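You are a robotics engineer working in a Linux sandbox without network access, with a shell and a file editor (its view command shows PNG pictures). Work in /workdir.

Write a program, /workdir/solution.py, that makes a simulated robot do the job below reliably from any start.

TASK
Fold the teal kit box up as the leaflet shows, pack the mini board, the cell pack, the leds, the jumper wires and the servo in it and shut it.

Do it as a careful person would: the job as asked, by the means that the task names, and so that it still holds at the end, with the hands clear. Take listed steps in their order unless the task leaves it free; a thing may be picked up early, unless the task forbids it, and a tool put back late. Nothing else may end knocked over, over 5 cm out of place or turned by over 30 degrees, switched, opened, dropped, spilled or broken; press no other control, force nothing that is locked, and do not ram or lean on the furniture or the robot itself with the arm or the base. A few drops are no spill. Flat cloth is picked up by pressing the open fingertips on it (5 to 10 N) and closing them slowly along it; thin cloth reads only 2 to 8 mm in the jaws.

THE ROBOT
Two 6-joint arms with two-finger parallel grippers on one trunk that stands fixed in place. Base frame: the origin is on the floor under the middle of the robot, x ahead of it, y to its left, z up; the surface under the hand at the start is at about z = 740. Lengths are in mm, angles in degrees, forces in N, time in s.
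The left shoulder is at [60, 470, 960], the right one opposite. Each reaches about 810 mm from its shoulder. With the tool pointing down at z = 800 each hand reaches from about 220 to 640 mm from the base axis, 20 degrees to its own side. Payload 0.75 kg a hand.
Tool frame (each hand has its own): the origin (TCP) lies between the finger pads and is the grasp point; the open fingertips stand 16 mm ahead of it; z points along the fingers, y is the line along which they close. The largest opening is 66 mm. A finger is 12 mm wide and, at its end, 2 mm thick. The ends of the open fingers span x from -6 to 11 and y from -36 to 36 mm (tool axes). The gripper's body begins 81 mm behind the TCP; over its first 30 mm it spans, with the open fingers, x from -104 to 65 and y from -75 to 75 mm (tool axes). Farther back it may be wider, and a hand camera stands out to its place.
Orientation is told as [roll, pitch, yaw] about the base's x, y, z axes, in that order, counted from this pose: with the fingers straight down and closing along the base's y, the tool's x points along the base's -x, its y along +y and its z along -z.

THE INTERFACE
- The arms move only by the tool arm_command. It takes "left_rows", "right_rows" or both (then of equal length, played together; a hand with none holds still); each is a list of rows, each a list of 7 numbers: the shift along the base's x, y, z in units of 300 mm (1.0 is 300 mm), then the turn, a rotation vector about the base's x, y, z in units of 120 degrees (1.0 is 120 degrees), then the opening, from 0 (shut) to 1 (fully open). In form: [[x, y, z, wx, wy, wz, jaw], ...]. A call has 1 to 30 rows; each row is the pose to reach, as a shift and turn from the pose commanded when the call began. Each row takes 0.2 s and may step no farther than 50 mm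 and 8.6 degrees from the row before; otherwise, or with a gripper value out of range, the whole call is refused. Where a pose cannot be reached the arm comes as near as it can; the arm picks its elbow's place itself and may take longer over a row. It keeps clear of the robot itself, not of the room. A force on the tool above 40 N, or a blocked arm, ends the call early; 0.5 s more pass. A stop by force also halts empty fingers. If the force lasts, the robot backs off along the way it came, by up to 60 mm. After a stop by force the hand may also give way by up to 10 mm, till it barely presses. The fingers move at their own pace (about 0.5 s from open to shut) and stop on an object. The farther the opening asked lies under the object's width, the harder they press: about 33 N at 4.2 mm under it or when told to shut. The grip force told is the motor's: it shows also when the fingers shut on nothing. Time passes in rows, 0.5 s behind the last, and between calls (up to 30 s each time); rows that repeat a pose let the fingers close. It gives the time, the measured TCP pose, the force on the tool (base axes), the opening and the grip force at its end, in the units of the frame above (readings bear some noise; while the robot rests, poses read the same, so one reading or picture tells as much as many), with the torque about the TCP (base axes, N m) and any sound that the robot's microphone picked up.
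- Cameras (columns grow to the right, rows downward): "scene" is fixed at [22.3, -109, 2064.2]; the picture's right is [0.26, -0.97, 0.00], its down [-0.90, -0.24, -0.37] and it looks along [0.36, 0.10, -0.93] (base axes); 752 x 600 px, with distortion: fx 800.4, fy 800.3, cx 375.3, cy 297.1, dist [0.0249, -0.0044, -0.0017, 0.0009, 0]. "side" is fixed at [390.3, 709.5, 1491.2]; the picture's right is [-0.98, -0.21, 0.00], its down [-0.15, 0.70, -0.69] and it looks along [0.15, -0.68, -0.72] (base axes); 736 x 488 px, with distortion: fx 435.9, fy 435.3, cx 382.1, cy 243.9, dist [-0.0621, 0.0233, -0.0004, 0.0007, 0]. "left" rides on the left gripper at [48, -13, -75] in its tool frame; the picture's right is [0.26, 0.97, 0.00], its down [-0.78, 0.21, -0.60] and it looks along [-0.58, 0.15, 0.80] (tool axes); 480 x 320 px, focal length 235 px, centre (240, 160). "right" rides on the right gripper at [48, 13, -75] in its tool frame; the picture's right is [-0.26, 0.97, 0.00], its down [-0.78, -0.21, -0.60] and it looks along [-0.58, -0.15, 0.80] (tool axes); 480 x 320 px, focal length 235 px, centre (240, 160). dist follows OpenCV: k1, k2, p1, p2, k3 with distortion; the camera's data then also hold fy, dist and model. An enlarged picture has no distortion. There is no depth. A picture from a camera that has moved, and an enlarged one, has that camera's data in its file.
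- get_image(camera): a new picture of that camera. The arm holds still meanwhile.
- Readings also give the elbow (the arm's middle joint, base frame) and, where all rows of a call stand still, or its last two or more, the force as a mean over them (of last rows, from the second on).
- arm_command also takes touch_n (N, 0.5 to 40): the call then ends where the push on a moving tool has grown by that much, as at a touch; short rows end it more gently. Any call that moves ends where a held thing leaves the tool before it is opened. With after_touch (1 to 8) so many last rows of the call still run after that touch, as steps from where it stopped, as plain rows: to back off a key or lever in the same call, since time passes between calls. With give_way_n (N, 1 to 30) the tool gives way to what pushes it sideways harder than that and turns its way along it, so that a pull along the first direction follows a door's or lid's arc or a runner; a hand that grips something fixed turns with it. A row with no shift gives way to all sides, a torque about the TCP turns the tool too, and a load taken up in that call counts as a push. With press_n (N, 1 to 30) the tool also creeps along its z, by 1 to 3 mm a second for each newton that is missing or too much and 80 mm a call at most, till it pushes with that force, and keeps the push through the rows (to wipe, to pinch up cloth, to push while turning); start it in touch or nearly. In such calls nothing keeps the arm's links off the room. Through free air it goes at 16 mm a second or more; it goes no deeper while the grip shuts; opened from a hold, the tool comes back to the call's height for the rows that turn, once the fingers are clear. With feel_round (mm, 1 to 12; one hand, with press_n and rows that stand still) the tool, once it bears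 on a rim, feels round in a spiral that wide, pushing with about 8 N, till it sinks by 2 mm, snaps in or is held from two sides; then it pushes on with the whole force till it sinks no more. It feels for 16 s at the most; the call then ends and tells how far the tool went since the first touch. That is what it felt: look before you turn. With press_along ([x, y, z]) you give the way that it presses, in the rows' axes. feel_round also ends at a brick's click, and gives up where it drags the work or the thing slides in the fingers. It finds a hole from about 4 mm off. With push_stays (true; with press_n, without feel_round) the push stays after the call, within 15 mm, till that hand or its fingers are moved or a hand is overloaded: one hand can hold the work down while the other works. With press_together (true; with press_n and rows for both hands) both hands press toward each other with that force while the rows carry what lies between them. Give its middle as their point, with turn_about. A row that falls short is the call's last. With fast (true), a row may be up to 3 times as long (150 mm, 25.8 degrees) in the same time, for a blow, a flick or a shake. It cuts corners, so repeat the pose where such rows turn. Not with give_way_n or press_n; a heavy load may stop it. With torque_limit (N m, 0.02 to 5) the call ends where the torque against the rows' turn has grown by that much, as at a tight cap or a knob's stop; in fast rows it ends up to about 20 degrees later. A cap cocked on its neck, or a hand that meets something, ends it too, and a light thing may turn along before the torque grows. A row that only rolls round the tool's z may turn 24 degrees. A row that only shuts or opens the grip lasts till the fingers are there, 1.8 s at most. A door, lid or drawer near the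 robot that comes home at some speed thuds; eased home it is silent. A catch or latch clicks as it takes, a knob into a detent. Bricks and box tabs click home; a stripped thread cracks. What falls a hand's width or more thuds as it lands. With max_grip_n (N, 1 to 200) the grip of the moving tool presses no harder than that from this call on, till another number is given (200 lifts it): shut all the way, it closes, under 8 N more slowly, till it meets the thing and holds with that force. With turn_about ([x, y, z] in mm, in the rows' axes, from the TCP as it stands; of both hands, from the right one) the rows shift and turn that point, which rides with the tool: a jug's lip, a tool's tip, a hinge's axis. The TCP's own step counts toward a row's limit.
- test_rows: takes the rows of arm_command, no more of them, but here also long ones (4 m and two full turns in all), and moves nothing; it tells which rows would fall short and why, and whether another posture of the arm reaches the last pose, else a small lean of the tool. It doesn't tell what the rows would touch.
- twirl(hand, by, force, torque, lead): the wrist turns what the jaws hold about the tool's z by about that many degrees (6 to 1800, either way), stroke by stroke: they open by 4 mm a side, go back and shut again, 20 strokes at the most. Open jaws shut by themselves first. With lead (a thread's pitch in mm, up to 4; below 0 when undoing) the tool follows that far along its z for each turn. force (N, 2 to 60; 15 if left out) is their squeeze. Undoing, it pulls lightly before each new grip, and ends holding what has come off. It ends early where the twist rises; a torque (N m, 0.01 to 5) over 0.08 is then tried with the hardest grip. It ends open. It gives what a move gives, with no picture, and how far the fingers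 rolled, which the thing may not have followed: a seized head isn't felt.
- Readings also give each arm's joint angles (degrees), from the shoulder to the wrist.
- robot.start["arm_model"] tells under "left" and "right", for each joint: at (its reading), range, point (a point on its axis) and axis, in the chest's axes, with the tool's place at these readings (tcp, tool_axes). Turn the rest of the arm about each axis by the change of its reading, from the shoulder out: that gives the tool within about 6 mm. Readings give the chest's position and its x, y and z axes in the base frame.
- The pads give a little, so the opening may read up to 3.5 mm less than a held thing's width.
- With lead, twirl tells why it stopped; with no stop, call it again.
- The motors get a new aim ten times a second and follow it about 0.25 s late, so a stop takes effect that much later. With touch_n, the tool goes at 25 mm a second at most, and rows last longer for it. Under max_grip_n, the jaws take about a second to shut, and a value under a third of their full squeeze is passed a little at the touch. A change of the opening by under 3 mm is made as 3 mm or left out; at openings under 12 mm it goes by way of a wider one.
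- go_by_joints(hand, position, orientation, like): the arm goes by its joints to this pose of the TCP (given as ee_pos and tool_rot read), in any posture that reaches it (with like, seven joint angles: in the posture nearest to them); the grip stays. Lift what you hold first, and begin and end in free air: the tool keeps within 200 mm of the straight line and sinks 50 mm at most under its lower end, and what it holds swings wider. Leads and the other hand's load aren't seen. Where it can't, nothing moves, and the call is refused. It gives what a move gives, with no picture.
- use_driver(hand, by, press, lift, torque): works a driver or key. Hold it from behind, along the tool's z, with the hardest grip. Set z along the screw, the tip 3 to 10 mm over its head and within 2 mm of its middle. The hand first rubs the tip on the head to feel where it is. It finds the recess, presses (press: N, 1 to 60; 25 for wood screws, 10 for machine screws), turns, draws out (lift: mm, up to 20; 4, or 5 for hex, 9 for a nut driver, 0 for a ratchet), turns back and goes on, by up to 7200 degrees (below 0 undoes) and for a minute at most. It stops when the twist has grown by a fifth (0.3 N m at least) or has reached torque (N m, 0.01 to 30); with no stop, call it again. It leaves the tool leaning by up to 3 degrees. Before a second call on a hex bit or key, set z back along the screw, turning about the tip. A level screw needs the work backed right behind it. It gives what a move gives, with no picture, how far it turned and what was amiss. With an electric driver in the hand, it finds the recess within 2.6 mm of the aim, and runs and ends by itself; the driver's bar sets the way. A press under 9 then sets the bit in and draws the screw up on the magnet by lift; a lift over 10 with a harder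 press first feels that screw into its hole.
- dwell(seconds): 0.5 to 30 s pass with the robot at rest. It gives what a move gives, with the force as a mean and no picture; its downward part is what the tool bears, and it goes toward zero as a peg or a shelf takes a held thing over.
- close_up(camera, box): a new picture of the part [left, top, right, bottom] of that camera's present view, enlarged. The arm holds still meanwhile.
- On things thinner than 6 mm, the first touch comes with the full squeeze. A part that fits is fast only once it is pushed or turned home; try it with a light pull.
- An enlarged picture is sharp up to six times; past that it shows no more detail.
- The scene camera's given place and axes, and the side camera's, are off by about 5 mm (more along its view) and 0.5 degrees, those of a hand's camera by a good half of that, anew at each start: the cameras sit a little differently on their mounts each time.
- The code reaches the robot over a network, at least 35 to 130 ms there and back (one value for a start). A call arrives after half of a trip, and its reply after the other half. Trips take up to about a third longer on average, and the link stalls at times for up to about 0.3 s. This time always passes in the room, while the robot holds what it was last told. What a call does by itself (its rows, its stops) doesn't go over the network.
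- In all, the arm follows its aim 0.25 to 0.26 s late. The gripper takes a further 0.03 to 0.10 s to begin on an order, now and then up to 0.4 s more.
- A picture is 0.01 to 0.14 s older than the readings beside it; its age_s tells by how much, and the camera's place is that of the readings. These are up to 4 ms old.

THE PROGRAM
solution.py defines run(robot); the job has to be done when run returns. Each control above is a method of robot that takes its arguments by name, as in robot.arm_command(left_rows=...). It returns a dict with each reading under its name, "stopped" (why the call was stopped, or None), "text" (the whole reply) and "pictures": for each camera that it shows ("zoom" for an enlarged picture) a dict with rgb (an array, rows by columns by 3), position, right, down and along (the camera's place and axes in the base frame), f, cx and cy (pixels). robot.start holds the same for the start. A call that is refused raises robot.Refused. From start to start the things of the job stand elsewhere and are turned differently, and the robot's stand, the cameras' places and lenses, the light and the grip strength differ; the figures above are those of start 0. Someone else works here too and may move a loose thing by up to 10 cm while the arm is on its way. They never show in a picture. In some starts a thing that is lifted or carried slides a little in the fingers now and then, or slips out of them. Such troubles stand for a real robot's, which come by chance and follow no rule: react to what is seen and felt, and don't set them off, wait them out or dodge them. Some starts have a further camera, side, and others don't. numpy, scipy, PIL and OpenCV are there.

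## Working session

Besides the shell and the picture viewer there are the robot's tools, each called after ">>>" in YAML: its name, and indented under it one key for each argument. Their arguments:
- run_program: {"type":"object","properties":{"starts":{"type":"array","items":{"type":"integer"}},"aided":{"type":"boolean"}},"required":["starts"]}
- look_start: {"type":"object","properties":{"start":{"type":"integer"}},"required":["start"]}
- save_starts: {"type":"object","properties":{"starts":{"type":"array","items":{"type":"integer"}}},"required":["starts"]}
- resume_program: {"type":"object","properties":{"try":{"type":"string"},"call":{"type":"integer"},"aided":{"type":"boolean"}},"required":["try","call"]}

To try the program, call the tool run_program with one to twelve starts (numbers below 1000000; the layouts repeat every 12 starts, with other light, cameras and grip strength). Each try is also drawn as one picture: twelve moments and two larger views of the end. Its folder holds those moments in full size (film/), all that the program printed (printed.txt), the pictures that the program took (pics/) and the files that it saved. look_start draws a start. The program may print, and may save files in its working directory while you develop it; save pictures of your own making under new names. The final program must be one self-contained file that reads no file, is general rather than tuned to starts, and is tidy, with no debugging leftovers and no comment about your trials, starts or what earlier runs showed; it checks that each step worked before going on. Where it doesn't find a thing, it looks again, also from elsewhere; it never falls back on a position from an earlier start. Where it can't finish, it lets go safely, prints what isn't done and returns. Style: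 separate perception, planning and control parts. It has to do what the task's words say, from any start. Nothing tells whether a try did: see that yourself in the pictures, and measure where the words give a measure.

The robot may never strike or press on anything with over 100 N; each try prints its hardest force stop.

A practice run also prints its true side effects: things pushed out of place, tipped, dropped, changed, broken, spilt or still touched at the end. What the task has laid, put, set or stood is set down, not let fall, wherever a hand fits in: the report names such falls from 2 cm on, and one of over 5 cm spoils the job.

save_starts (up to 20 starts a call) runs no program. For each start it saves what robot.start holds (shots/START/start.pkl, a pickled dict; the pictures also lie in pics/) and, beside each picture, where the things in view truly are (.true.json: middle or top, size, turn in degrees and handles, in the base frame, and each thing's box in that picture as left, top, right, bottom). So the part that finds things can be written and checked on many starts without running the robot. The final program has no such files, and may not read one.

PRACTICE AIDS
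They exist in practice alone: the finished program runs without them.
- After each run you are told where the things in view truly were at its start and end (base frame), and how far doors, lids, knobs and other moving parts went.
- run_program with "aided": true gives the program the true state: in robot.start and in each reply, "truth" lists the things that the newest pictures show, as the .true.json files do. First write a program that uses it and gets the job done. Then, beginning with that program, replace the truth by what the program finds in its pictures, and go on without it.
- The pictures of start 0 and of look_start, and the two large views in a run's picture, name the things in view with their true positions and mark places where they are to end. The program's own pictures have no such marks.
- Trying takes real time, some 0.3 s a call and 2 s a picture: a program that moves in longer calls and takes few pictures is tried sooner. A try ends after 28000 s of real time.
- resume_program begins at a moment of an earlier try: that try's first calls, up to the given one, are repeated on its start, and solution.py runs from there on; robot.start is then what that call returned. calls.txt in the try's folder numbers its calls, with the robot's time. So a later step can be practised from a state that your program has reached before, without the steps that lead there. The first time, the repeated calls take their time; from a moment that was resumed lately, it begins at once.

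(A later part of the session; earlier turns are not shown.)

>>> run_program:
  starts: [1000,1001,1002,1003,1004,1005,1006,1007,1008,1009,1010,1011]

```text
start 1000: the program ran to its end; ended at 969 s after 653 calls; force stops 0; side effects: none; picture: runs/081_start1000/film.png
truly, at the start (base frame, mm): teal kit box middle [438.0, 109.0, 741.0], turned 13.0 degrees; mini board middle [393.0, -210.0, 748.0], turned -26.0 degrees; teal kit box inside top [437.0, 110.0, 743.0], turned 13.0 degrees; cell pack middle [513.0, -192.0, 748.0], turned -170.0 degrees; leds middle [640.0, -224.0, 748.0], turned 82.0 degrees; jumper wires middle [629.0, -72.0, 748.0], turned -138.0 degrees; servo middle [306.0, -224.0, 749.0], turned -157.0 degrees; teal kit box left side middle [320.0, 81.0, 741.0], turned to 0.0 degrees (shut 90.0, open 0.0); teal kit box left front ear middle [346.0, -24.0, 741.0], turned to -0.0 degrees (shut 90.0, open 0.0); teal kit box left back ear middle [296.0, 185.0, 741.0], turned to 0.0 degrees (shut 90.0, open 0.0); teal kit box inner wall middle [478.0, -62.0, 741.0], turned to -0.0 degrees (shut 90.0, open 0.0); teal kit box wall top middle [471.0, -31.0, 741.0], turned to -0.0 degrees (shut 90.0, open 0.0); teal kit box front wall middle [463.0, 1.0, 741.0], turned to -0.0 degrees (shut 90.0, open 0.0); teal kit box back wall middle [412.0, 216.0, 741.0], turned to -0.0 degrees (shut 90.0, open 0.0); teal kit box left lid wing middle [281.0, 297.0, 741.0], turned to 0.0 degrees (shut 90.0, open 0.0); teal kit box lid middle [388.0, 319.0, 741.0], turned to 0.0 degrees (shut 90.0, open 0.0)
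truly, at the end (base frame, mm): teal kit box middle [408.0, -124.0, 741.0], turned 2.0 degrees; mini board middle [369.0, -92.0, 751.0], turned -88.0 degrees; teal kit box inside top [408.0, -123.0, 743.0], turned 2.0 degrees; cell pack middle [457.0, -154.0, 751.0], turned -88.0 degrees; leds middle [410.0, -157.0, 751.0], turned 92.0 degrees; jumper wires middle [421.0, -90.0, 751.0], turned 92.0 degrees; servo middle [363.0, -160.0, 752.0], turned 91.0 degrees; purple keycap middle [345.0, 542.0, 746.0], turned -92.0 degrees; green keycap middle [345.0, 592.0, 746.0], turned -88.0 degrees; orange keycap middle [345.0, 493.0, 746.0], turned -87.0 degrees; blue keycap middle [397.0, 543.0, 746.0], turned -94.0 degrees; white keycap middle [397.0, 593.0, 746.0], turned -96.0 degrees; red keycap middle [397.0, 493.0, 746.0], turned -90.0 degrees; yellow keycap middle [449.0, 543.0, 746.0], turned -83.0 degrees; pink keycap middle [449.0, 592.0, 746.0], turned -89.0 degrees; keypad case middle [445.0, 713.0, 757.0], turned -90.0 degrees
truly, parts that move: teal kit box left side turns from 90 (shut) to 0 (open) degrees: 0 at the start, 0 to 161.5 on the way, 89.6 at the end; teal kit box left front ear turns from 90 (shut) to 0 (open) degrees: -0 at the start, -78.7 to 167.2 on the way, 89.6 at the end; teal kit box left back ear turns from 90 (shut) to 0 (open) degrees: 0 at the start, -78.7 to 165.7 on the way, 89.5 at the end; teal kit box inner wall turns from 90 (shut) to 0 (open) degrees: -0 at the start, -0 to 109.8 on the way, 90.9 at the end; teal kit box wall top turns from 90 (shut) to 0 (open) degrees: -0 at the start, -0.1 to 98.2 on the way, 88.4 at the end; teal kit box front wall turns from 90 (shut) to 0 (open) degrees: -0 at the start, -0 to 90.5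 on the way, 89.5 at the end; teal kit box back wall turns from 90 (shut) to 0 (open) degrees: -0 at the start, -0.1 to 90.4 on the way, 87.9 at the end; teal kit box left lid wing turns from 90 (shut) to 0 (open) degrees: 0 at the start, 0 to 172 on the way, 93.1 at the end
The kit box is folded, packed and shut.

start 1001: the program ran to its end; ended at 951 s after 651 calls; force stops 0; side effects: none; picture: runs/081_start1001/film.png
truly, at the start (base frame, mm): teal kit box middle [484.0, 54.0, 741.0], turned -9.0 degrees; mini board middle [351.0, -266.0, 748.0], turned 45.0 degrees; teal kit box inside top [485.0, 56.0, 743.0], turned -9.0 degrees; cell pack middle [464.0, -201.0, 748.0], turned 157.0 degrees; leds middle [620.0, -281.0, 748.0], turned 96.0 degrees; jumper wires middle [469.0, -364.0, 748.0], turned 36.0 degrees; servo middle [512.0, -283.0, 749.0], turned -125.0 degrees; teal kit box left front ear middle [349.0, -34.0, 741.0], turned to -0.0 degrees (shut 90.0, open 0.0); teal kit box left side middle [365.0, 73.0, 741.0], turned to 0.0 degrees (shut 90.0, open 0.0); teal kit box left back ear middle [381.0, 179.0, 741.0], turned to 0.0 degrees (shut 90.0, open 0.0); teal kit box inner wall middle [458.0, -119.0, 741.0], turned to -0.0 degrees (shut 90.0, open 0.0); teal kit box front wall middle [468.0, -55.0, 741.0], turned to -0.0 degrees (shut 90.0, open 0.0); teal kit box wall top middle [463.0, -87.0, 741.0], turned to -0.0 degrees (shut 90.0, open 0.0); teal kit box back wall middle [501.0, 164.0, 741.0], turned to -0.0 degrees (shut 90.0, open 0.0); teal kit box left lid wing middle [409.0, 288.0, 741.0], turned to 0.0 degrees (shut 90.0, open 0.0); teal kit box right front ear middle [587.0, -70.0, 741.0], turned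 to -0.0 degrees (shut 90.0, open 0.0)
truly, at the end (base frame, mm): teal kit box middle [404.0, -130.0, 741.0], turned 0.0 degrees; mini board middle [366.0, -95.0, 751.0], turned -89.0 degrees; teal kit box inside top [404.0, -129.0, 743.0], turned 0.0 degrees; cell pack middle [449.0, -159.0, 751.0], turned 90.0 degrees; leds middle [404.0, -164.0, 751.0], turned 91.0 degrees; jumper wires middle [417.0, -95.0, 751.0], turned 91.0 degrees; servo middle [357.0, -168.0, 752.0], turned -91.0 degrees; green keycap middle [345.0, 492.0, 746.0], turned -88.0 degrees; white keycap middle [397.0, 493.0, 746.0], turned -96.0 degrees; keypad case middle [445.0, 613.0, 757.0], turned -90.0 degrees; purple keycap middle [345.0, 442.0, 746.0], turned -92.0 degrees; blue keycap middle [397.0, 443.0, 746.0], turned -94.0 degrees; pink keycap middle [449.0, 492.0, 746.0], turned -89.0 degrees; orange keycap middle [345.0, 393.0, 746.0], turned -87.0 degrees; yellow keycap middle [449.0, 443.0, 746.0], turned -83.0 degrees; red keycap middle [397.0, 393.0, 746.0], turned -90.0 degrees
truly, parts that move: teal kit box left front ear turns from 90 (shut) to 0 (open) degrees: -0 at the start, -77.9 to 166 on the way, 89.6 at the end; teal kit box left side turns from 90 (shut) to 0 (open) degrees: 0 at the start, 0 to 161.8 on the way, 89.7 at the end; teal kit box left back ear turns from 90 (shut) to 0 (open) degrees: 0 at the start, -78.8 to 164.7 on the way, 89.5 at the end; teal kit box inner wall turns from 90 (shut) to 0 (open) degrees: -0 at the start, -1.3 to 109.9 on the way, 90.3 at the end; teal kit box front wall turns from 90 (shut) to 0 (open) degrees: -0 at the start, -0 to 90.5 on the way, 89.5 at the end; teal kit box wall top turns from 90 (shut) to 0 (open)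 degrees: -0 at the start, -0.2 to 98.3 on the way, 89 at the end; teal kit box back wall turns from 90 (shut) to 0 (open) degrees: -0 at the start, -0.1 to 90.4 on the way, 87.9 at the end; teal kit box left lid wing turns from 90 (shut) to 0 (open) degrees: 0 at the start, 0 to 172 on the way, 91.5 at the end
pack the leds: the leds is not in the fingers
The kit box is folded, packed and shut.

start 1002: the program ran to its end; ended at 901 s after 612 calls; force stops 0; side effects: none; picture: runs/081_start1002/film.png
truly, at the start (base frame, mm): teal kit box middle [460.0, 51.0, 741.0], turned -7.0 degrees; mini board middle [296.0, -380.0, 748.0], turned -113.0 degrees; teal kit box inside top [460.0, 53.0, 743.0], turned -7.0 degrees; cell pack middle [621.0, -248.0, 748.0], turned -58.0 degrees; leds middle [452.0, -369.0, 748.0], turned 60.0 degrees; jumper wires middle [614.0, -358.0, 748.0], turned -109.0 degrees; servo middle [320.0, -274.0, 749.0], turned 125.0 degrees; teal kit box left front ear middle [328.0, -42.0, 741.0], turned to -0.0 degrees (shut 90.0, open 0.0); teal kit box left side middle [340.0, 65.0, 741.0], turned to 0.0 degrees (shut 90.0, open 0.0); teal kit box front wall middle [447.0, -59.0, 741.0], turned to -0.0 degrees (shut 90.0, open 0.0); teal kit box wall top middle [443.0, -91.0, 741.0], turned to -0.0 degrees (shut 90.0, open 0.0); teal kit box left back ear middle [353.0, 172.0, 741.0], turned to 0.0 degrees (shut 90.0, open 0.0); teal kit box inner wall middle [440.0, -123.0, 741.0], turned to -0.0 degrees (shut 90.0, open 0.0); teal kit box back wall middle [473.0, 161.0, 741.0], turned to -0.0 degrees (shut 90.0, open 0.0); teal kit box right front ear middle [567.0, -70.0, 741.0], turned to -0.0 degrees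 (shut 90.0, open 0.0); teal kit box right side middle [580.0, 37.0, 741.0], turned to -0.0 degrees (shut 90.0, open 0.0)
truly, at the end (base frame, mm): teal kit box middle [406.0, -128.0, 741.0], turned 0.0 degrees; mini board middle [368.0, -97.0, 751.0], turned -90.0 degrees; teal kit box inside top [406.0, -127.0, 743.0], turned 0.0 degrees; cell pack middle [461.0, -150.0, 751.0], turned -90.0 degrees; leds middle [407.0, -165.0, 751.0], turned 90.0 degrees; jumper wires middle [419.0, -97.0, 751.0], turned -90.0 degrees; servo middle [360.0, -166.0, 752.0], turned 90.0 degrees; green keycap middle [345.0, 492.0, 746.0], turned -88.0 degrees; white keycap middle [397.0, 493.0, 746.0], turned -96.0 degrees; purple keycap middle [345.0, 442.0, 746.0], turned -92.0 degrees; keypad case middle [445.0, 613.0, 757.0], turned -90.0 degrees; blue keycap middle [397.0, 443.0, 746.0], turned -94.0 degrees; pink keycap middle [449.0, 492.0, 746.0], turned -89.0 degrees; orange keycap middle [345.0, 393.0, 746.0], turned -87.0 degrees; yellow keycap middle [449.0, 443.0, 746.0], turned -83.0 degrees; red keycap middle [397.0, 393.0, 746.0], turned -90.0 degrees
truly, parts that move: teal kit box left front ear turns from 90 (shut) to 0 (open) degrees: -0 at the start, -76.5 to 165.1 on the way, 89.6 at the end; teal kit box left side turns from 90 (shut) to 0 (open) degrees: 0 at the start, 0 to 161.7 on the way, 89.6 at the end; teal kit box front wall turns from 90 (shut) to 0 (open) degrees: -0 at the start, -0.1 to 90.4 on the way, 89.5 at the end; teal kit box wall top turns from 90 (shut) to 0 (open) degrees: -0 at the start, -0.1 to 98 on the way, 88.4 at the end; teal kit box left back ear turns from 90 (shut) to 0 (open) degrees: 0 at the start, -78.9 to 166 on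 the way, 89.5 at the end; teal kit box inner wall turns from 90 (shut) to 0 (open) degrees: -0 at the start, -0.9 to 109.4 on the way, 90.9 at the end; teal kit box back wall turns from 90 (shut) to 0 (open) degrees: -0 at the start, -0.1 to 90.5 on the way, 87.9 at the end; teal kit box right front ear turns from 90 (shut) to 0 (open) degrees: -0 at the start, -78.8 to 166.4 on the way, 89.6 at the end
The kit box is folded, packed and shut.

start 1003: the program ran to its end; ended at 888 s after 594 calls; force stops 0; side effects: none; picture: runs/081_start1003/film.png
truly, at the start (base frame, mm): teal kit box middle [408.0, 71.0, 741.0], turned -17.0 degrees; mini board middle [266.0, -293.0, 748.0], turned -140.0 degrees; teal kit box inside top [409.0, 73.0, 743.0], turned -17.0 degrees; cell pack middle [355.0, -231.0, 748.0], turned -18.0 degrees; leds middle [535.0, -279.0, 748.0], turned 28.0 degrees; jumper wires middle [507.0, -176.0, 748.0], turned 33.0 degrees; servo middle [459.0, -353.0, 749.0], turned 84.0 degrees; teal kit box front wall middle [376.0, -35.0, 741.0], turned to -0.0 degrees (shut 90.0, open 0.0); teal kit box wall top middle [367.0, -66.0, 741.0], turned to -0.0 degrees (shut 90.0, open 0.0); teal kit box left front ear middle [262.0, 2.0, 741.0], turned to -0.0 degrees (shut 90.0, open 0.0); teal kit box inner wall middle [358.0, -97.0, 741.0], turned to -0.0 degrees (shut 90.0, open 0.0); teal kit box left side middle [293.0, 106.0, 741.0], turned to 0.0 degrees (shut 90.0, open 0.0); teal kit box right front ear middle [493.0, -67.0, 741.0], turned to -0.0 degrees (shut 90.0, open 0.0); teal kit box right side middle [524.0, 36.0, 741.0], turned to -0.0 degrees (shut 90.0, open 0.0); teal kit box back wall middle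 [440.0, 177.0, 741.0], turned to -0.0 degrees (shut 90.0, open 0.0); teal kit box left back ear middle [324.0, 209.0, 741.0], turned to 0.0 degrees (shut 90.0, open 0.0)
truly, at the end (base frame, mm): teal kit box middle [399.0, -135.0, 741.0], turned 1.0 degrees; mini board middle [360.0, -108.0, 751.0], turned -89.0 degrees; teal kit box inside top [399.0, -133.0, 743.0], turned 1.0 degrees; cell pack middle [446.0, -164.0, 751.0], turned -89.0 degrees; leds middle [401.0, -171.0, 751.0], turned 91.0 degrees; jumper wires middle [409.0, -102.0, 751.0], turned 91.0 degrees; servo middle [354.0, -174.0, 752.0], turned 91.0 degrees; green keycap middle [295.0, 542.0, 746.0], turned -88.0 degrees; white keycap middle [347.0, 542.0, 746.0], turned -96.0 degrees; purple keycap middle [295.0, 492.0, 746.0], turned -92.0 degrees; blue keycap middle [347.0, 492.0, 746.0], turned -94.0 degrees; pink keycap middle [399.0, 542.0, 746.0], turned -89.0 degrees; keypad case middle [395.0, 662.0, 757.0], turned -90.0 degrees; yellow keycap middle [399.0, 492.0, 746.0], turned -83.0 degrees; orange keycap middle [295.0, 442.0, 746.0], turned -87.0 degrees; red keycap middle [347.0, 442.0, 746.0], turned -90.0 degrees
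truly, parts that move: teal kit box front wall turns from 90 (shut) to 0 (open) degrees: -0 at the start, -0 to 90.4 on the way, 89.5 at the end; teal kit box wall top turns from 90 (shut) to 0 (open) degrees: -0 at the start, -0.1 to 98.3 on the way, 88.8 at the end; teal kit box left front ear turns from 90 (shut) to 0 (open) degrees: -0 at the start, -77.6 to 167.2 on the way, 89.6 at the end; teal kit box inner wall turns from 90 (shut) to 0 (open) degrees: -0 at the start, -1 to 109.4 on the way, 90.5 at the end; teal kit box left side turns from 90 (shut) to 0 (open) degrees: 0 at the start, 0 to 161.7 on the way, 89.6 at the end; teal kit box right front ear turns from 90 (shut) to 0 (open) degrees: -0 at the start, -78.8 to 165.5 on the way, 89.6 at the end; teal kit box right side turns from 90 (shut) to 0 (open) degrees: -0 at the start, -0 to 161.8 on the way, 89.6 at the end; teal kit box back wall turns from 90 (shut) to 0 (open) degrees: -0 at the start, -0.1 to 90.4 on the way, 87.9 at the end
The kit box is folded, packed and shut.

start 1004: the program ran to its end; ended at 966 s after 611 calls; force stops 0; side effects: none; picture: runs/081_start1004/film.png
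truly, at the start (base frame, mm): teal kit box middle [399.0, 109.0, 741.0], turned -5.0 degrees; mini board middle [374.0, -278.0, 748.0], turned 172.0 degrees; teal kit box inside top [399.0, 111.0, 743.0], turned -5.0 degrees; cell pack middle [507.0, -140.0, 748.0], turned 19.0 degrees; leds middle [584.0, -275.0, 748.0], turned -5.0 degrees; jumper wires middle [325.0, -191.0, 748.0], turned -91.0 degrees; servo middle [650.0, -153.0, 749.0], turned -31.0 degrees; teal kit box left side middle [278.0, 119.0, 741.0], turned to 0.0 degrees (shut 90.0, open 0.0); teal kit box front wall middle [389.0, -1.0, 741.0], turned to -0.0 degrees (shut 90.0, open 0.0); teal kit box left front ear middle [269.0, 12.0, 741.0], turned to -0.0 degrees (shut 90.0, open 0.0); teal kit box wall top middle [386.0, -34.0, 741.0], turned to -0.0 degrees (shut 90.0, open 0.0); teal kit box inner wall middle [384.0, -65.0, 741.0], turned to -0.0 degrees (shut 90.0, open 0.0); teal kit box back wall middle [408.0, 219.0, 741.0], turned to -0.0 degrees (shut 90.0, open 0.0); teal kit box left back ear middle [288.0, 226.0, 741.0], turned to 0.0 degrees (shut 90.0, open 0.0); teal kit box right side middle [519.0, 99.0, 741.0], turned to -0.0 degrees (shut 90.0, open 0.0); teal kit box right front ear middle [510.0, -8.0, 741.0], turned to -0.0 degrees (shut 90.0, open 0.0)
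truly, at the end (base frame, mm): teal kit box middle [408.0, -125.0, 741.0], turned 1.0 degrees; mini board middle [368.0, -94.0, 751.0], turned 92.0 degrees; teal kit box inside top [408.0, -123.0, 743.0], turned 1.0 degrees; cell pack middle [456.0, -152.0, 751.0], turned 92.0 degrees; leds middle [412.0, -161.0, 751.0], turned -89.0 degrees; jumper wires middle [418.0, -93.0, 751.0], turned -88.0 degrees; servo middle [367.0, -162.0, 752.0], turned -88.0 degrees; purple keycap middle [345.0, 542.0, 746.0], turned -92.0 degrees; green keycap middle [345.0, 592.0, 746.0], turned -88.0 degrees; orange keycap middle [345.0, 492.0, 746.0], turned -87.0 degrees; blue keycap middle [397.0, 542.0, 746.0], turned -94.0 degrees; white keycap middle [397.0, 592.0, 746.0], turned -96.0 degrees; red keycap middle [397.0, 492.0, 746.0], turned -90.0 degrees; yellow keycap middle [449.0, 542.0, 746.0], turned -83.0 degrees; pink keycap middle [449.0, 592.0, 746.0], turned -89.0 degrees; keypad case middle [445.0, 712.0, 757.0], turned -90.0 degrees
truly, parts that move: teal kit box left side turns from 90 (shut) to 0 (open) degrees: 0 at the start, 0 to 161.5 on the way, 89.6 at the end; teal kit box front wall turns from 90 (shut) to 0 (open) degrees: -0 at the start, -0 to 90.5 on the way, 89.5 at the end; teal kit box left front ear turns from 90 (shut) to 0 (open) degrees: -0 at the start, -78.4 to 166.4 on the way, 89.6 at the end; teal kit box wall top turns from 90 (shut) to 0 (open) degrees: -0 at the start, -0.1 to 98 on the way, 89 at the end; teal kit box inner wall turns from 90 (shut) to 0 (open) degrees: -0 at the start, -1.2 to 108.3 on the way, 90.3 at the end; teal kit box back wall turns from 90 (shut) to 0 (open) degrees: -0 at the start, -0.1 to 90.4 on the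 way, 87.9 at the end; teal kit box left back ear turns from 90 (shut) to 0 (open) degrees: 0 at the start, -78.7 to 165.9 on the way, 89.5 at the end; teal kit box right side turns from 90 (shut) to 0 (open) degrees: -0 at the start, -0 to 161.7 on the way, 89.6 at the end
The kit box is folded, packed and shut.

start 1005: the program ran to its end; ended at 906 s after 588 calls; force stops 0; side effects: none; picture: runs/081_start1005/film.png
truly, at the start (base frame, mm): teal kit box middle [397.0, 6.0, 741.0], turned 20.0 degrees; mini board middle [438.0, -372.0, 748.0], turned -51.0 degrees; teal kit box inside top [396.0, 8.0, 743.0], turned 20.0 degrees; cell pack middle [437.0, -277.0, 748.0], turned -85.0 degrees; leds middle [303.0, -343.0, 748.0], turned 69.0 degrees; jumper wires middle [544.0, -239.0, 748.0], turned -45.0 degrees; servo middle [314.0, -211.0, 749.0], turned -50.0 degrees; teal kit box left side middle [283.0, -35.0, 741.0], turned to 0.0 degrees (shut 90.0, open 0.0); teal kit box back wall middle [359.0, 110.0, 741.0], turned to -0.0 degrees (shut 90.0, open 0.0); teal kit box left back ear middle [247.0, 66.0, 741.0], turned to 0.0 degrees (shut 90.0, open 0.0); teal kit box front wall middle [434.0, -98.0, 741.0], turned to -0.0 degrees (shut 90.0, open 0.0); teal kit box left front ear middle [320.0, -136.0, 741.0], turned to -0.0 degrees (shut 90.0, open 0.0); teal kit box right side middle [510.0, 47.0, 741.0], turned to -0.0 degrees (shut 90.0, open 0.0); teal kit box wall top middle [445.0, -129.0, 741.0], turned to -0.0 degrees (shut 90.0, open 0.0); teal kit box right back ear middle [473.0, 148.0, 741.0], turned to 0.0 degrees (shut 90.0, open 0.0); teal kit box inner wall middle [456.0, -159.0, 741.0], turned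 to -0.0 degrees (shut 90.0, open 0.0)
truly, at the end (base frame, mm): teal kit box middle [408.0, -125.0, 741.0], turned 0.0 degrees; mini board middle [373.0, -92.0, 751.0], turned -90.0 degrees; teal kit box inside top [408.0, -124.0, 743.0], turned 0.0 degrees; cell pack middle [455.0, -156.0, 751.0], turned -90.0 degrees; leds middle [407.0, -163.0, 751.0], turned 88.0 degrees; jumper wires middle [423.0, -91.0, 751.0], turned -90.0 degrees; servo middle [366.0, -160.0, 752.0], turned 91.0 degrees; green keycap middle [345.0, 492.0, 746.0], turned -88.0 degrees; white keycap middle [397.0, 493.0, 746.0], turned -96.0 degrees; purple keycap middle [345.0, 442.0, 746.0], turned -92.0 degrees; keypad case middle [445.0, 613.0, 757.0], turned -90.0 degrees; blue keycap middle [397.0, 443.0, 746.0], turned -94.0 degrees; pink keycap middle [449.0, 492.0, 746.0], turned -89.0 degrees; orange keycap middle [345.0, 393.0, 746.0], turned -87.0 degrees; yellow keycap middle [449.0, 443.0, 746.0], turned -83.0 degrees; red keycap middle [397.0, 393.0, 746.0], turned -90.0 degrees
truly, parts that move: teal kit box left side turns from 90 (shut) to 0 (open) degrees: 0 at the start, 0 to 161.6 on the way, 89.6 at the end; teal kit box back wall turns from 90 (shut) to 0 (open) degrees: -0 at the start, -0.1 to 90.4 on the way, 87.9 at the end; teal kit box left back ear turns from 90 (shut) to 0 (open) degrees: 0 at the start, -78.5 to 165 on the way, 89.5 at the end; teal kit box front wall turns from 90 (shut) to 0 (open) degrees: -0 at the start, -0 to 90.4 on the way, 89.5 at the end; teal kit box left front ear turns from 90 (shut) to 0 (open) degrees: -0 at the start, -78.5 to 166.1 on the way, 89.6 at the end; teal kit box right side turns from 90 (shut) to 0 (open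) degrees: -0 at the start, -0 to 162 on the way, 89.7 at the end; teal kit box wall top turns from 90 (shut) to 0 (open) degrees: -0 at the start, -0.1 to 98.4 on the way, 88.9 at the end; teal kit box right back ear turns from 90 (shut) to 0 (open) degrees: 0 at the start, -78.8 to 164.6 on the way, 89.5 at the end
The kit box is folded, packed and shut.

start 1006: the program ran to its end; ended at 939 s after 626 calls; force stops 1, the hardest at 40 N; side effects: none; picture: runs/081_start1006/film.png
truly, at the start (base frame, mm): teal kit box middle [412.0, 95.0, 741.0], turned -18.0 degrees; mini board middle [282.0, -230.0, 748.0], turned 164.0 degrees; teal kit box inside top [413.0, 96.0, 743.0], turned -18.0 degrees; cell pack middle [422.0, -317.0, 748.0], turned 13.0 degrees; leds middle [617.0, -209.0, 748.0], turned -172.0 degrees; jumper wires middle [460.0, -177.0, 748.0], turned -87.0 degrees; servo middle [513.0, -286.0, 749.0], turned 89.0 degrees; teal kit box left front ear middle [264.0, 30.0, 741.0], turned to -0.0 degrees (shut 90.0, open 0.0); teal kit box front wall middle [378.0, -11.0, 741.0], turned to -0.0 degrees (shut 90.0, open 0.0); teal kit box wall top middle [368.0, -41.0, 741.0], turned to -0.0 degrees (shut 90.0, open 0.0); teal kit box left side middle [297.0, 132.0, 741.0], turned to 0.0 degrees (shut 90.0, open 0.0); teal kit box inner wall middle [358.0, -72.0, 741.0], turned to -0.0 degrees (shut 90.0, open 0.0); teal kit box right front ear middle [493.0, -45.0, 741.0], turned to -0.0 degrees (shut 90.0, open 0.0); teal kit box left back ear middle [331.0, 234.0, 741.0], turned to 0.0 degrees (shut 90.0, open 0.0); teal kit box back wall middle [447.0, 200.0, 741.0], turned to -0.0 degrees (shut 90.0, open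 0.0); teal kit box right side middle [527.0, 57.0, 741.0], turned to -0.0 degrees (shut 90.0, open 0.0)
truly, at the end (base frame, mm): teal kit box middle [406.0, -127.0, 741.0], turned 0.0 degrees; mini board middle [368.0, -93.0, 751.0], turned 91.0 degrees; teal kit box inside top [406.0, -126.0, 743.0], turned 0.0 degrees; cell pack middle [453.0, -154.0, 751.0], turned 90.0 degrees; leds middle [408.0, -163.0, 751.0], turned 91.0 degrees; jumper wires middle [417.0, -95.0, 751.0], turned 90.0 degrees; servo middle [358.0, -158.0, 752.0], turned 91.0 degrees; green keycap middle [295.0, 542.0, 746.0], turned -88.0 degrees; white keycap middle [347.0, 542.0, 746.0], turned -96.0 degrees; purple keycap middle [295.0, 492.0, 746.0], turned -92.0 degrees; blue keycap middle [347.0, 492.0, 746.0], turned -94.0 degrees; pink keycap middle [399.0, 542.0, 746.0], turned -89.0 degrees; orange keycap middle [295.0, 442.0, 746.0], turned -87.0 degrees; yellow keycap middle [399.0, 492.0, 746.0], turned -83.0 degrees; red keycap middle [347.0, 442.0, 746.0], turned -90.0 degrees; keypad case middle [395.0, 662.0, 757.0], turned -90.0 degrees
truly, parts that move: teal kit box left front ear turns from 90 (shut) to 0 (open) degrees: -0 at the start, -78.8 to 166 on the way, 89.6 at the end; teal kit box front wall turns from 90 (shut) to 0 (open) degrees: -0 at the start, -0 to 90.5 on the way, 89.5 at the end; teal kit box wall top turns from 90 (shut) to 0 (open) degrees: -0 at the start, -0.2 to 98.3 on the way, 89.3 at the end; teal kit box left side turns from 90 (shut) to 0 (open) degrees: 0 at the start, 0 to 161.8 on the way, 89.6 at the end; teal kit box inner wall turns from 90 (shut) to 0 (open) degrees: -0 at the start, -0 to 109.7 on the way, 90 at the end; teal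 kit box right front ear turns from 90 (shut) to 0 (open) degrees: -0 at the start, -78.9 to 167.4 on the way, 89.6 at the end; teal kit box left back ear turns from 90 (shut) to 0 (open) degrees: 0 at the start, -78.8 to 165 on the way, 89.5 at the end; teal kit box back wall turns from 90 (shut) to 0 (open) degrees: -0 at the start, -0.1 to 90.4 on the way, 87.9 at the end
fold the far wall: stopped in row 1 (left hand): the force on the tool passed its limit at 40 N (the readings are from after the stop); the commanded pose is now the measured one
The kit box is folded, packed and shut.

start 1007: the program ran to its end; ended at 988 s after 665 calls; force stops 0; side effects: none; picture: runs/081_start1007/film.png
truly, at the start (base frame, mm): teal kit box middle [472.0, 147.0, 741.0], turned -18.0 degrees; mini board middle [519.0, -233.0, 748.0], turned 2.0 degrees; teal kit box inside top [473.0, 148.0, 743.0], turned -18.0 degrees; cell pack middle [499.0, -135.0, 748.0], turned 92.0 degrees; leds middle [392.0, -205.0, 748.0], turned 14.0 degrees; jumper wires middle [671.0, -125.0, 748.0], turned 53.0 degrees; servo middle [617.0, -213.0, 749.0], turned 166.0 degrees; teal kit box left front ear middle [324.0, 83.0, 741.0], turned to -0.0 degrees (shut 90.0, open 0.0); teal kit box left side middle [358.0, 185.0, 741.0], turned to 0.0 degrees (shut 90.0, open 0.0); teal kit box front wall middle [437.0, 42.0, 741.0], turned to -0.0 degrees (shut 90.0, open 0.0); teal kit box wall top middle [427.0, 11.0, 741.0], turned to -0.0 degrees (shut 90.0, open 0.0); teal kit box inner wall middle [417.0, -19.0, 741.0], turned to -0.0 degrees (shut 90.0, open 0.0); teal kit box left back ear middle [392.0, 287.0, 741.0], turned to 0.0 degrees (shut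 90.0, open 0.0); teal kit box right front ear middle [553.0, 7.0, 741.0], turned to -0.0 degrees (shut 90.0, open 0.0); teal kit box back wall middle [508.0, 252.0, 741.0], turned to -0.0 degrees (shut 90.0, open 0.0); teal kit box right side middle [587.0, 109.0, 741.0], turned to -0.0 degrees (shut 90.0, open 0.0)
truly, at the end (base frame, mm): teal kit box middle [395.0, -127.0, 741.0], turned 0.0 degrees; mini board middle [356.0, -93.0, 751.0], turned 91.0 degrees; teal kit box inside top [395.0, -125.0, 743.0], turned 0.0 degrees; cell pack middle [440.0, -158.0, 751.0], turned 90.0 degrees; leds middle [398.0, -165.0, 751.0], turned -92.0 degrees; jumper wires middle [722.0, -127.0, 748.0], turned 43.0 degrees; servo middle [351.0, -164.0, 752.0], turned 91.0 degrees; purple keycap middle [395.0, 542.0, 746.0], turned -92.0 degrees; orange keycap middle [395.0, 492.0, 746.0], turned -87.0 degrees; blue keycap middle [447.0, 542.0, 746.0], turned -94.0 degrees; red keycap middle [447.0, 492.0, 746.0], turned -90.0 degrees; yellow keycap middle [499.0, 542.0, 746.0], turned -83.0 degrees; pink keycap middle [499.0, 592.0, 746.0], turned -89.0 degrees; brass knob middle [565.0, 572.0, 748.0], turned -90.0 degrees; brass knob middle [565.0, 512.0, 748.0], turned -90.0 degrees; teal kit box wall top middle [395.0, -206.0, 800.0], turned to 89.5 degrees (shut 90.0, open 0.0)
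truly, parts that move: teal kit box left front ear turns from 90 (shut) to 0 (open) degrees: -0 at the start, -78.2 to 168.8 on the way, 89.6 at the end; teal kit box left side turns from 90 (shut) to 0 (open) degrees: 0 at the start, 0 to 161.5 on the way, 89.2 at the end; teal kit box front wall turns from 90 (shut) to 0 (open) degrees: -0 at the start, -0 to 90.5 on the way, 89.5 at the end; teal kit box wall top turns from 90 (shut) to 0 (open) degrees: -0 at the start, -0.1 to 98.3 on the way, 89.5 at the end; teal kit box inner wall turns from 90 (shut) to 0 (open) degrees: -0 at the start, -0 to 109.7 on the way, 89.8 at the end; teal kit box left back ear turns from 90 (shut) to 0 (open) degrees: 0 at the start, -78.3 to 165.1 on the way, 85.5 at the end; teal kit box right front ear turns from 90 (shut) to 0 (open) degrees: -0 at the start, -78.8 to 166.8 on the way, 89.6 at the end; teal kit box back wall turns from 90 (shut) to 0 (open) degrees: -0 at the start, -0.1 to 27.7 on the way, 27.5 at the end
pack the jumper wires: the jumper wires lies elsewhere than it seemed
Stopped: could not pack the jumper wires. Not done: packing, shutting the lid.

start 1008: the program ran to its end; ended at 917 s after 634 calls; force stops 0; side effects: none; picture: runs/081_start1008/film.png
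truly, at the start (base frame, mm): teal kit box middle [443.0, 68.0, 741.0], turned 9.0 degrees; mini board middle [384.0, -216.0, 748.0], turned -107.0 degrees; teal kit box inside top [443.0, 70.0, 743.0], turned 9.0 degrees; cell pack middle [647.0, -316.0, 748.0], turned -90.0 degrees; leds middle [450.0, -325.0, 748.0], turned -126.0 degrees; jumper wires middle [676.0, -205.0, 748.0], turned 17.0 degrees; servo middle [485.0, -204.0, 749.0], turned 90.0 degrees; teal kit box left side middle [324.0, 50.0, 741.0], turned to 0.0 degrees (shut 90.0, open 0.0); teal kit box left back ear middle [308.0, 156.0, 741.0], turned to 0.0 degrees (shut 90.0, open 0.0); teal kit box left front ear middle [340.0, -56.0, 741.0], turned to -0.0 degrees (shut 90.0, open 0.0); teal kit box back wall middle [426.0, 178.0, 741.0], turned to -0.0 degrees (shut 90.0, open 0.0); teal kit box front wall middle [460.0, -41.0, 741.0], turned to -0.0 degrees (shut 90.0, open 0.0); teal kit box wall top middle [465.0, -73.0, 741.0], turned to -0.0 degrees (shut 90.0, open 0.0); teal kit box inner wall middle [470.0, -105.0, 741.0], turned to -0.0 degrees (shut 90.0, open 0.0); teal kit box left lid wing middle [302.0, 269.0, 741.0], turned to 0.0 degrees (shut 90.0, open 0.0); teal kit box right side middle [562.0, 87.0, 741.0], turned to -0.0 degrees (shut 90.0, open 0.0)
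truly, at the end (base frame, mm): teal kit box middle [407.0, -134.0, 741.0], turned 0.0 degrees; mini board middle [367.0, -104.0, 751.0], turned -91.0 degrees; teal kit box inside top [407.0, -132.0, 743.0], turned 0.0 degrees; cell pack middle [449.0, -166.0, 751.0], turned 90.0 degrees; leds middle [404.0, -171.0, 751.0], turned -89.0 degrees; jumper wires middle [417.0, -104.0, 751.0], turned 89.0 degrees; servo middle [362.0, -171.0, 752.0], turned 90.0 degrees; green keycap middle [395.0, 542.0, 746.0], turned -88.0 degrees; purple keycap middle [395.0, 492.0, 746.0], turned -92.0 degrees; white keycap middle [447.0, 543.0, 746.0], turned -96.0 degrees; orange keycap middle [395.0, 443.0, 746.0], turned -87.0 degrees; blue keycap middle [447.0, 493.0, 746.0], turned -94.0 degrees; red keycap middle [447.0, 443.0, 746.0], turned -90.0 degrees; pink keycap middle [499.0, 542.0, 746.0], turned -89.0 degrees; yellow keycap middle [499.0, 493.0, 746.0], turned -83.0 degrees; keypad case middle [495.0, 663.0, 757.0], turned -90.0 degrees
truly, parts that move: teal kit box left side turns from 90 (shut) to 0 (open) degrees: 0 at the start, 0 to 161.7 on the way, 89.7 at the end; teal kit box left back ear turns from 90 (shut) to 0 (open) degrees: 0 at the start, -78.8 to 165.8 on the way, 89.5 at the end; teal kit box left front ear turns from 90 (shut) to 0 (open) degrees: -0 at the start, -76.3 to 168.6 on the way, 89.6 at the end; teal kit box back wall turns from 90 (shut) to 0 (open) degrees: -0 at the start, -0.1 to 90.4 on the way, 88 at the end; teal kit box front wall turns from 90 (shut) to 0 (open) degrees: -0 at the start, -0 to 90.4 on the way, 89.5 at the end; teal kit box wall top turns from 90 (shut) to 0 (open) degrees: -0 at the start, -0.1 to 97.6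 on the way, 88.7 at the end; teal kit box inner wall turns from 90 (shut) to 0 (open) degrees: -0 at the start, -0 to 109.6 on the way, 90.6 at the end; teal kit box left lid wing turns from 90 (shut) to 0 (open) degrees: 0 at the start, 0 to 172 on the way, 93.9 at the end
pack the cell pack: the cell pack is not in the fingers
The kit box is folded, packed and shut.

start 1009: the program ran to its end; ended at 976 s after 632 calls; force stops 0; side effects: none; picture: runs/081_start1009/film.png
truly, at the start (base frame, mm): teal kit box middle [393.0, 57.0, 741.0], turned 0.0 degrees; mini board middle [374.0, -249.0, 748.0], turned 89.0 degrees; teal kit box inside top [393.0, 58.0, 743.0], turned 0.0 degrees; cell pack middle [541.0, -192.0, 748.0], turned -86.0 degrees; leds middle [306.0, -263.0, 748.0], turned -120.0 degrees; jumper wires middle [489.0, -269.0, 748.0], turned -23.0 degrees; servo middle [565.0, -290.0, 749.0], turned 101.0 degrees; teal kit box left side middle [272.0, 58.0, 741.0], turned to 0.0 degrees (shut 90.0, open 0.0); teal kit box left front ear middle [271.0, -50.0, 741.0], turned to -0.0 degrees (shut 90.0, open 0.0); teal kit box front wall middle [392.0, -54.0, 741.0], turned to -0.0 degrees (shut 90.0, open 0.0); teal kit box wall top middle [392.0, -87.0, 741.0], turned to -0.0 degrees (shut 90.0, open 0.0); teal kit box left back ear middle [273.0, 165.0, 741.0], turned to 0.0 degrees (shut 90.0, open 0.0); teal kit box inner wall middle [391.0, -118.0, 741.0], turned to -0.0 degrees (shut 90.0, open 0.0); teal kit box back wall middle [394.0, 167.0, 741.0], turned to -0.0 degrees (shut 90.0, open 0.0); teal kit box right side middle [513.0, 56.0, 741.0], turned to -0.0 degrees (shut 90.0, open 0.0); teal kit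 box right front ear middle [512.0, -52.0, 741.0], turned to -0.0 degrees (shut 90.0, open 0.0)
truly, at the end (base frame, mm): teal kit box middle [411.0, -128.0, 741.0], turned 1.0 degrees; mini board middle [373.0, -98.0, 751.0], turned -88.0 degrees; teal kit box inside top [411.0, -127.0, 743.0], turned 1.0 degrees; cell pack middle [460.0, -157.0, 751.0], turned 89.0 degrees; leds middle [413.0, -162.0, 751.0], turned 90.0 degrees; jumper wires middle [422.0, -97.0, 751.0], turned -89.0 degrees; servo middle [371.0, -166.0, 752.0], turned 91.0 degrees; green keycap middle [295.0, 542.0, 746.0], turned -88.0 degrees; white keycap middle [347.0, 542.0, 746.0], turned -96.0 degrees; purple keycap middle [295.0, 492.0, 746.0], turned -92.0 degrees; blue keycap middle [347.0, 492.0, 746.0], turned -94.0 degrees; pink keycap middle [399.0, 542.0, 746.0], turned -89.0 degrees; orange keycap middle [295.0, 442.0, 746.0], turned -87.0 degrees; yellow keycap middle [399.0, 492.0, 746.0], turned -83.0 degrees; red keycap middle [347.0, 442.0, 746.0], turned -90.0 degrees; keypad case middle [395.0, 662.0, 757.0], turned -90.0 degrees
truly, parts that move: teal kit box left side turns from 90 (shut) to 0 (open) degrees: 0 at the start, 0 to 161.7 on the way, 89.6 at the end; teal kit box left front ear turns from 90 (shut) to 0 (open) degrees: -0 at the start, -78.5 to 166.2 on the way, 89.6 at the end; teal kit box front wall turns from 90 (shut) to 0 (open) degrees: -0 at the start, -0 to 90.4 on the way, 89.5 at the end; teal kit box wall top turns from 90 (shut) to 0 (open) degrees: -0 at the start, -0.2 to 98.3 on the way, 89.5 at the end; teal kit box left back ear turns from 90 (shut) to 0 (open) degrees: 0 at the start, -78.8 to 169.9 on the way, 89.5 at the end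; teal kit box inner wall turns from 90 (shut) to 0 (open) degrees: -0 at the start, -0.6 to 109.6 on the way, 89.8 at the end; teal kit box back wall turns from 90 (shut) to 0 (open) degrees: -0 at the start, -0.1 to 90.5 on the way, 87.9 at the end; teal kit box right side turns from 90 (shut) to 0 (open) degrees: -0 at the start, -0 to 161.9 on the way, 89.6 at the end
pack the leds: the leds is not in the fingers
The kit box is folded, packed and shut.

start 1010: the program ran to its end; ended at 893 s after 600 calls; force stops 0; side effects: none; picture: runs/081_start1010/film.png
truly, at the start (base frame, mm): teal kit box middle [349.0, 37.0, 741.0], turned -27.0 degrees; mini board middle [294.0, -330.0, 748.0], turned -123.0 degrees; teal kit box inside top [349.0, 39.0, 743.0], turned -27.0 degrees; cell pack middle [311.0, -251.0, 748.0], turned 6.0 degrees; leds middle [389.0, -261.0, 748.0], turned -54.0 degrees; jumper wires middle [439.0, -334.0, 748.0], turned 14.0 degrees; servo middle [602.0, -218.0, 749.0], turned -34.0 degrees; teal kit box front wall middle [299.0, -62.0, 741.0], turned to -0.0 degrees (shut 90.0, open 0.0); teal kit box right side middle [456.0, -17.0, 741.0], turned to -0.0 degrees (shut 90.0, open 0.0); teal kit box back wall middle [398.0, 136.0, 741.0], turned to -0.0 degrees (shut 90.0, open 0.0); teal kit box left side middle [241.0, 91.0, 741.0], turned to 0.0 degrees (shut 90.0, open 0.0); teal kit box wall top middle [284.0, -91.0, 741.0], turned to -0.0 degrees (shut 90.0, open 0.0); teal kit box right front ear middle [408.0, -113.0, 741.0], turned to -0.0 degrees (shut 90.0, open 0.0); teal kit box left front ear middle [193.0, -5.0, 741.0], turned to -0.0 degrees (shut 90.0, open 0.0); teal kit box right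 back ear middle [504.0, 79.0, 741.0], turned to 0.0 degrees (shut 90.0, open 0.0); teal kit box inner wall middle [270.0, -119.0, 741.0], turned to -0.0 degrees (shut 90.0, open 0.0)
truly, at the end (base frame, mm): teal kit box middle [402.0, -122.0, 741.0], turned 0.0 degrees; mini board middle [364.0, -91.0, 751.0], turned -90.0 degrees; teal kit box inside top [402.0, -120.0, 743.0], turned 0.0 degrees; cell pack middle [448.0, -150.0, 751.0], turned 91.0 degrees; leds middle [407.0, -156.0, 751.0], turned 87.0 degrees; jumper wires middle [413.0, -86.0, 751.0], turned 91.0 degrees; servo middle [359.0, -157.0, 752.0], turned -90.0 degrees; green keycap middle [295.0, 542.0, 746.0], turned -88.0 degrees; white keycap middle [347.0, 543.0, 746.0], turned -96.0 degrees; purple keycap middle [295.0, 492.0, 746.0], turned -92.0 degrees; blue keycap middle [347.0, 493.0, 746.0], turned -94.0 degrees; pink keycap middle [399.0, 542.0, 746.0], turned -89.0 degrees; keypad case middle [395.0, 663.0, 757.0], turned -90.0 degrees; yellow keycap middle [399.0, 493.0, 746.0], turned -83.0 degrees; orange keycap middle [295.0, 443.0, 746.0], turned -87.0 degrees; red keycap middle [347.0, 443.0, 746.0], turned -90.0 degrees
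truly, parts that move: teal kit box front wall turns from 90 (shut) to 0 (open) degrees: -0 at the start, -0 to 90.4 on the way, 89.5 at the end; teal kit box right side turns from 90 (shut) to 0 (open) degrees: -0 at the start, -0 to 161.9 on the way, 89.6 at the end; teal kit box back wall turns from 90 (shut) to 0 (open) degrees: -0 at the start, -0.1 to 90.4 on the way, 88.4 at the end; teal kit box left side turns from 90 (shut) to 0 (open) degrees: 0 at the start, 0 to 161.9 on the way, 89.7 at the end; teal kit box wall top turns from 90 (shut) to 0 (open) degrees: -0 at the start, -0.1 to 97.7 on the way, 89.3 at the end; teal kit box right front ear turns from 90 (shut) to 0 (open) degrees: -0 at the start, -78.8 to 168 on the way, 89.6 at the end; teal kit box left front ear turns from 90 (shut) to 0 (open) degrees: -0 at the start, -78.9 to 170.6 on the way, 89.6 at the end; teal kit box right back ear turns from 90 (shut) to 0 (open) degrees: 0 at the start, -78.8 to 168.5 on the way, 89.5 at the end
The kit box is folded, packed and shut.

start 1011: the program ran to its end; ended at 921 s after 612 calls; force stops 0; side effects: none; picture: runs/081_start1011/film.png
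truly, at the start (base frame, mm): teal kit box middle [418.0, -10.0, 741.0], turned 15.0 degrees; mini board middle [305.0, -261.0, 748.0], turned -114.0 degrees; teal kit box inside top [418.0, -8.0, 743.0], turned 15.0 degrees; cell pack middle [378.0, -361.0, 748.0], turned 47.0 degrees; leds middle [527.0, -285.0, 748.0], turned 68.0 degrees; jumper wires middle [276.0, -380.0, 748.0], turned -96.0 degrees; servo middle [467.0, -368.0, 749.0], turned 82.0 degrees; teal kit box left side middle [301.0, -40.0, 741.0], turned to 0.0 degrees (shut 90.0, open 0.0); teal kit box left back ear middle [275.0, 64.0, 741.0], turned to 0.0 degrees (shut 90.0, open 0.0); teal kit box back wall middle [390.0, 97.0, 741.0], turned to -0.0 degrees (shut 90.0, open 0.0); teal kit box left front ear middle [329.0, -144.0, 741.0], turned to -0.0 degrees (shut 90.0, open 0.0); teal kit box left lid wing middle [257.0, 175.0, 741.0], turned to 0.0 degrees (shut 90.0, open 0.0); teal kit box inner wall middle [462.0, -179.0, 741.0], turned to -0.0 degrees (shut 90.0, open 0.0); teal kit box front wall middle [446.0, -117.0, 741.0], turned to -0.0 degrees (shut 90.0, open 0.0); teal kit box lid middle [364.0, 199.0, 741.0], turned to 0.0 degrees (shut 90.0, open 0.0); teal kit box wall top middle [454.0, -149.0, 741.0], turned to -0.0 degrees (shut 90.0, open 0.0)
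truly, at the end (base frame, mm): teal kit box middle [405.0, -125.0, 741.0], turned 0.0 degrees; mini board middle [369.0, -89.0, 751.0], turned 90.0 degrees; teal kit box inside top [405.0, -123.0, 743.0], turned 0.0 degrees; cell pack middle [454.0, -153.0, 751.0], turned 91.0 degrees; leds middle [407.0, -156.0, 751.0], turned 91.0 degrees; jumper wires middle [418.0, -93.0, 751.0], turned -90.0 degrees; servo middle [362.0, -160.0, 752.0], turned 90.0 degrees; keypad case middle [395.0, 563.0, 757.0], turned -90.0 degrees; green keycap middle [295.0, 442.0, 746.0], turned -88.0 degrees; white keycap middle [347.0, 443.0, 746.0], turned -96.0 degrees; pink keycap middle [399.0, 442.0, 746.0], turned -89.0 degrees; purple keycap middle [295.0, 392.0, 746.0], turned -92.0 degrees; blue keycap middle [347.0, 393.0, 746.0], turned -94.0 degrees; switch holder middle [345.0, 738.0, 747.0], turned -90.0 degrees; yellow keycap middle [399.0, 393.0, 746.0], turned -83.0 degrees; brass knob middle [465.0, 422.0, 748.0], turned -90.0 degrees
truly, parts that move: teal kit box left side turns from 90 (shut) to 0 (open) degrees: 0 at the start, 0 to 161.8 on the way, 89.6 at the end; teal kit box left back ear turns from 90 (shut) to 0 (open) degrees: 0 at the start, -78.8 to 165.9 on the way, 89.5 at the end; teal kit box back wall turns from 90 (shut) to 0 (open) degrees: -0 at the start, -0.1 to 90.4 on the way, 87.9 at the end; teal kit box left front ear turns from 90 (shut) to 0 (open) degrees: -0 at the start, -78.9 to 168.8 on the way, 89.6 at the end; teal kit box left lid wing turns from 90 (shut) to 0 (open) degrees: 0 at the start, 0 to 172 on the way, 91.5 at the end; teal kit box inner wall turns from 90 (shut) to 0 (open) degrees: -0 at the start, -1 to 109 on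 the way, 89.9 at the end; teal kit box front wall turns from 90 (shut) to 0 (open) degrees: -0 at the start, -0.1 to 90.4 on the way, 89.5 at the end; teal kit box lid turns from 90 (shut) to 0 (open) degrees: 0 at the start, -0.5 to 93.2 on the way, 93.2 at the end
pack the cell pack: the cell pack is not in the fingers
The kit box is folded, packed and shut.
```

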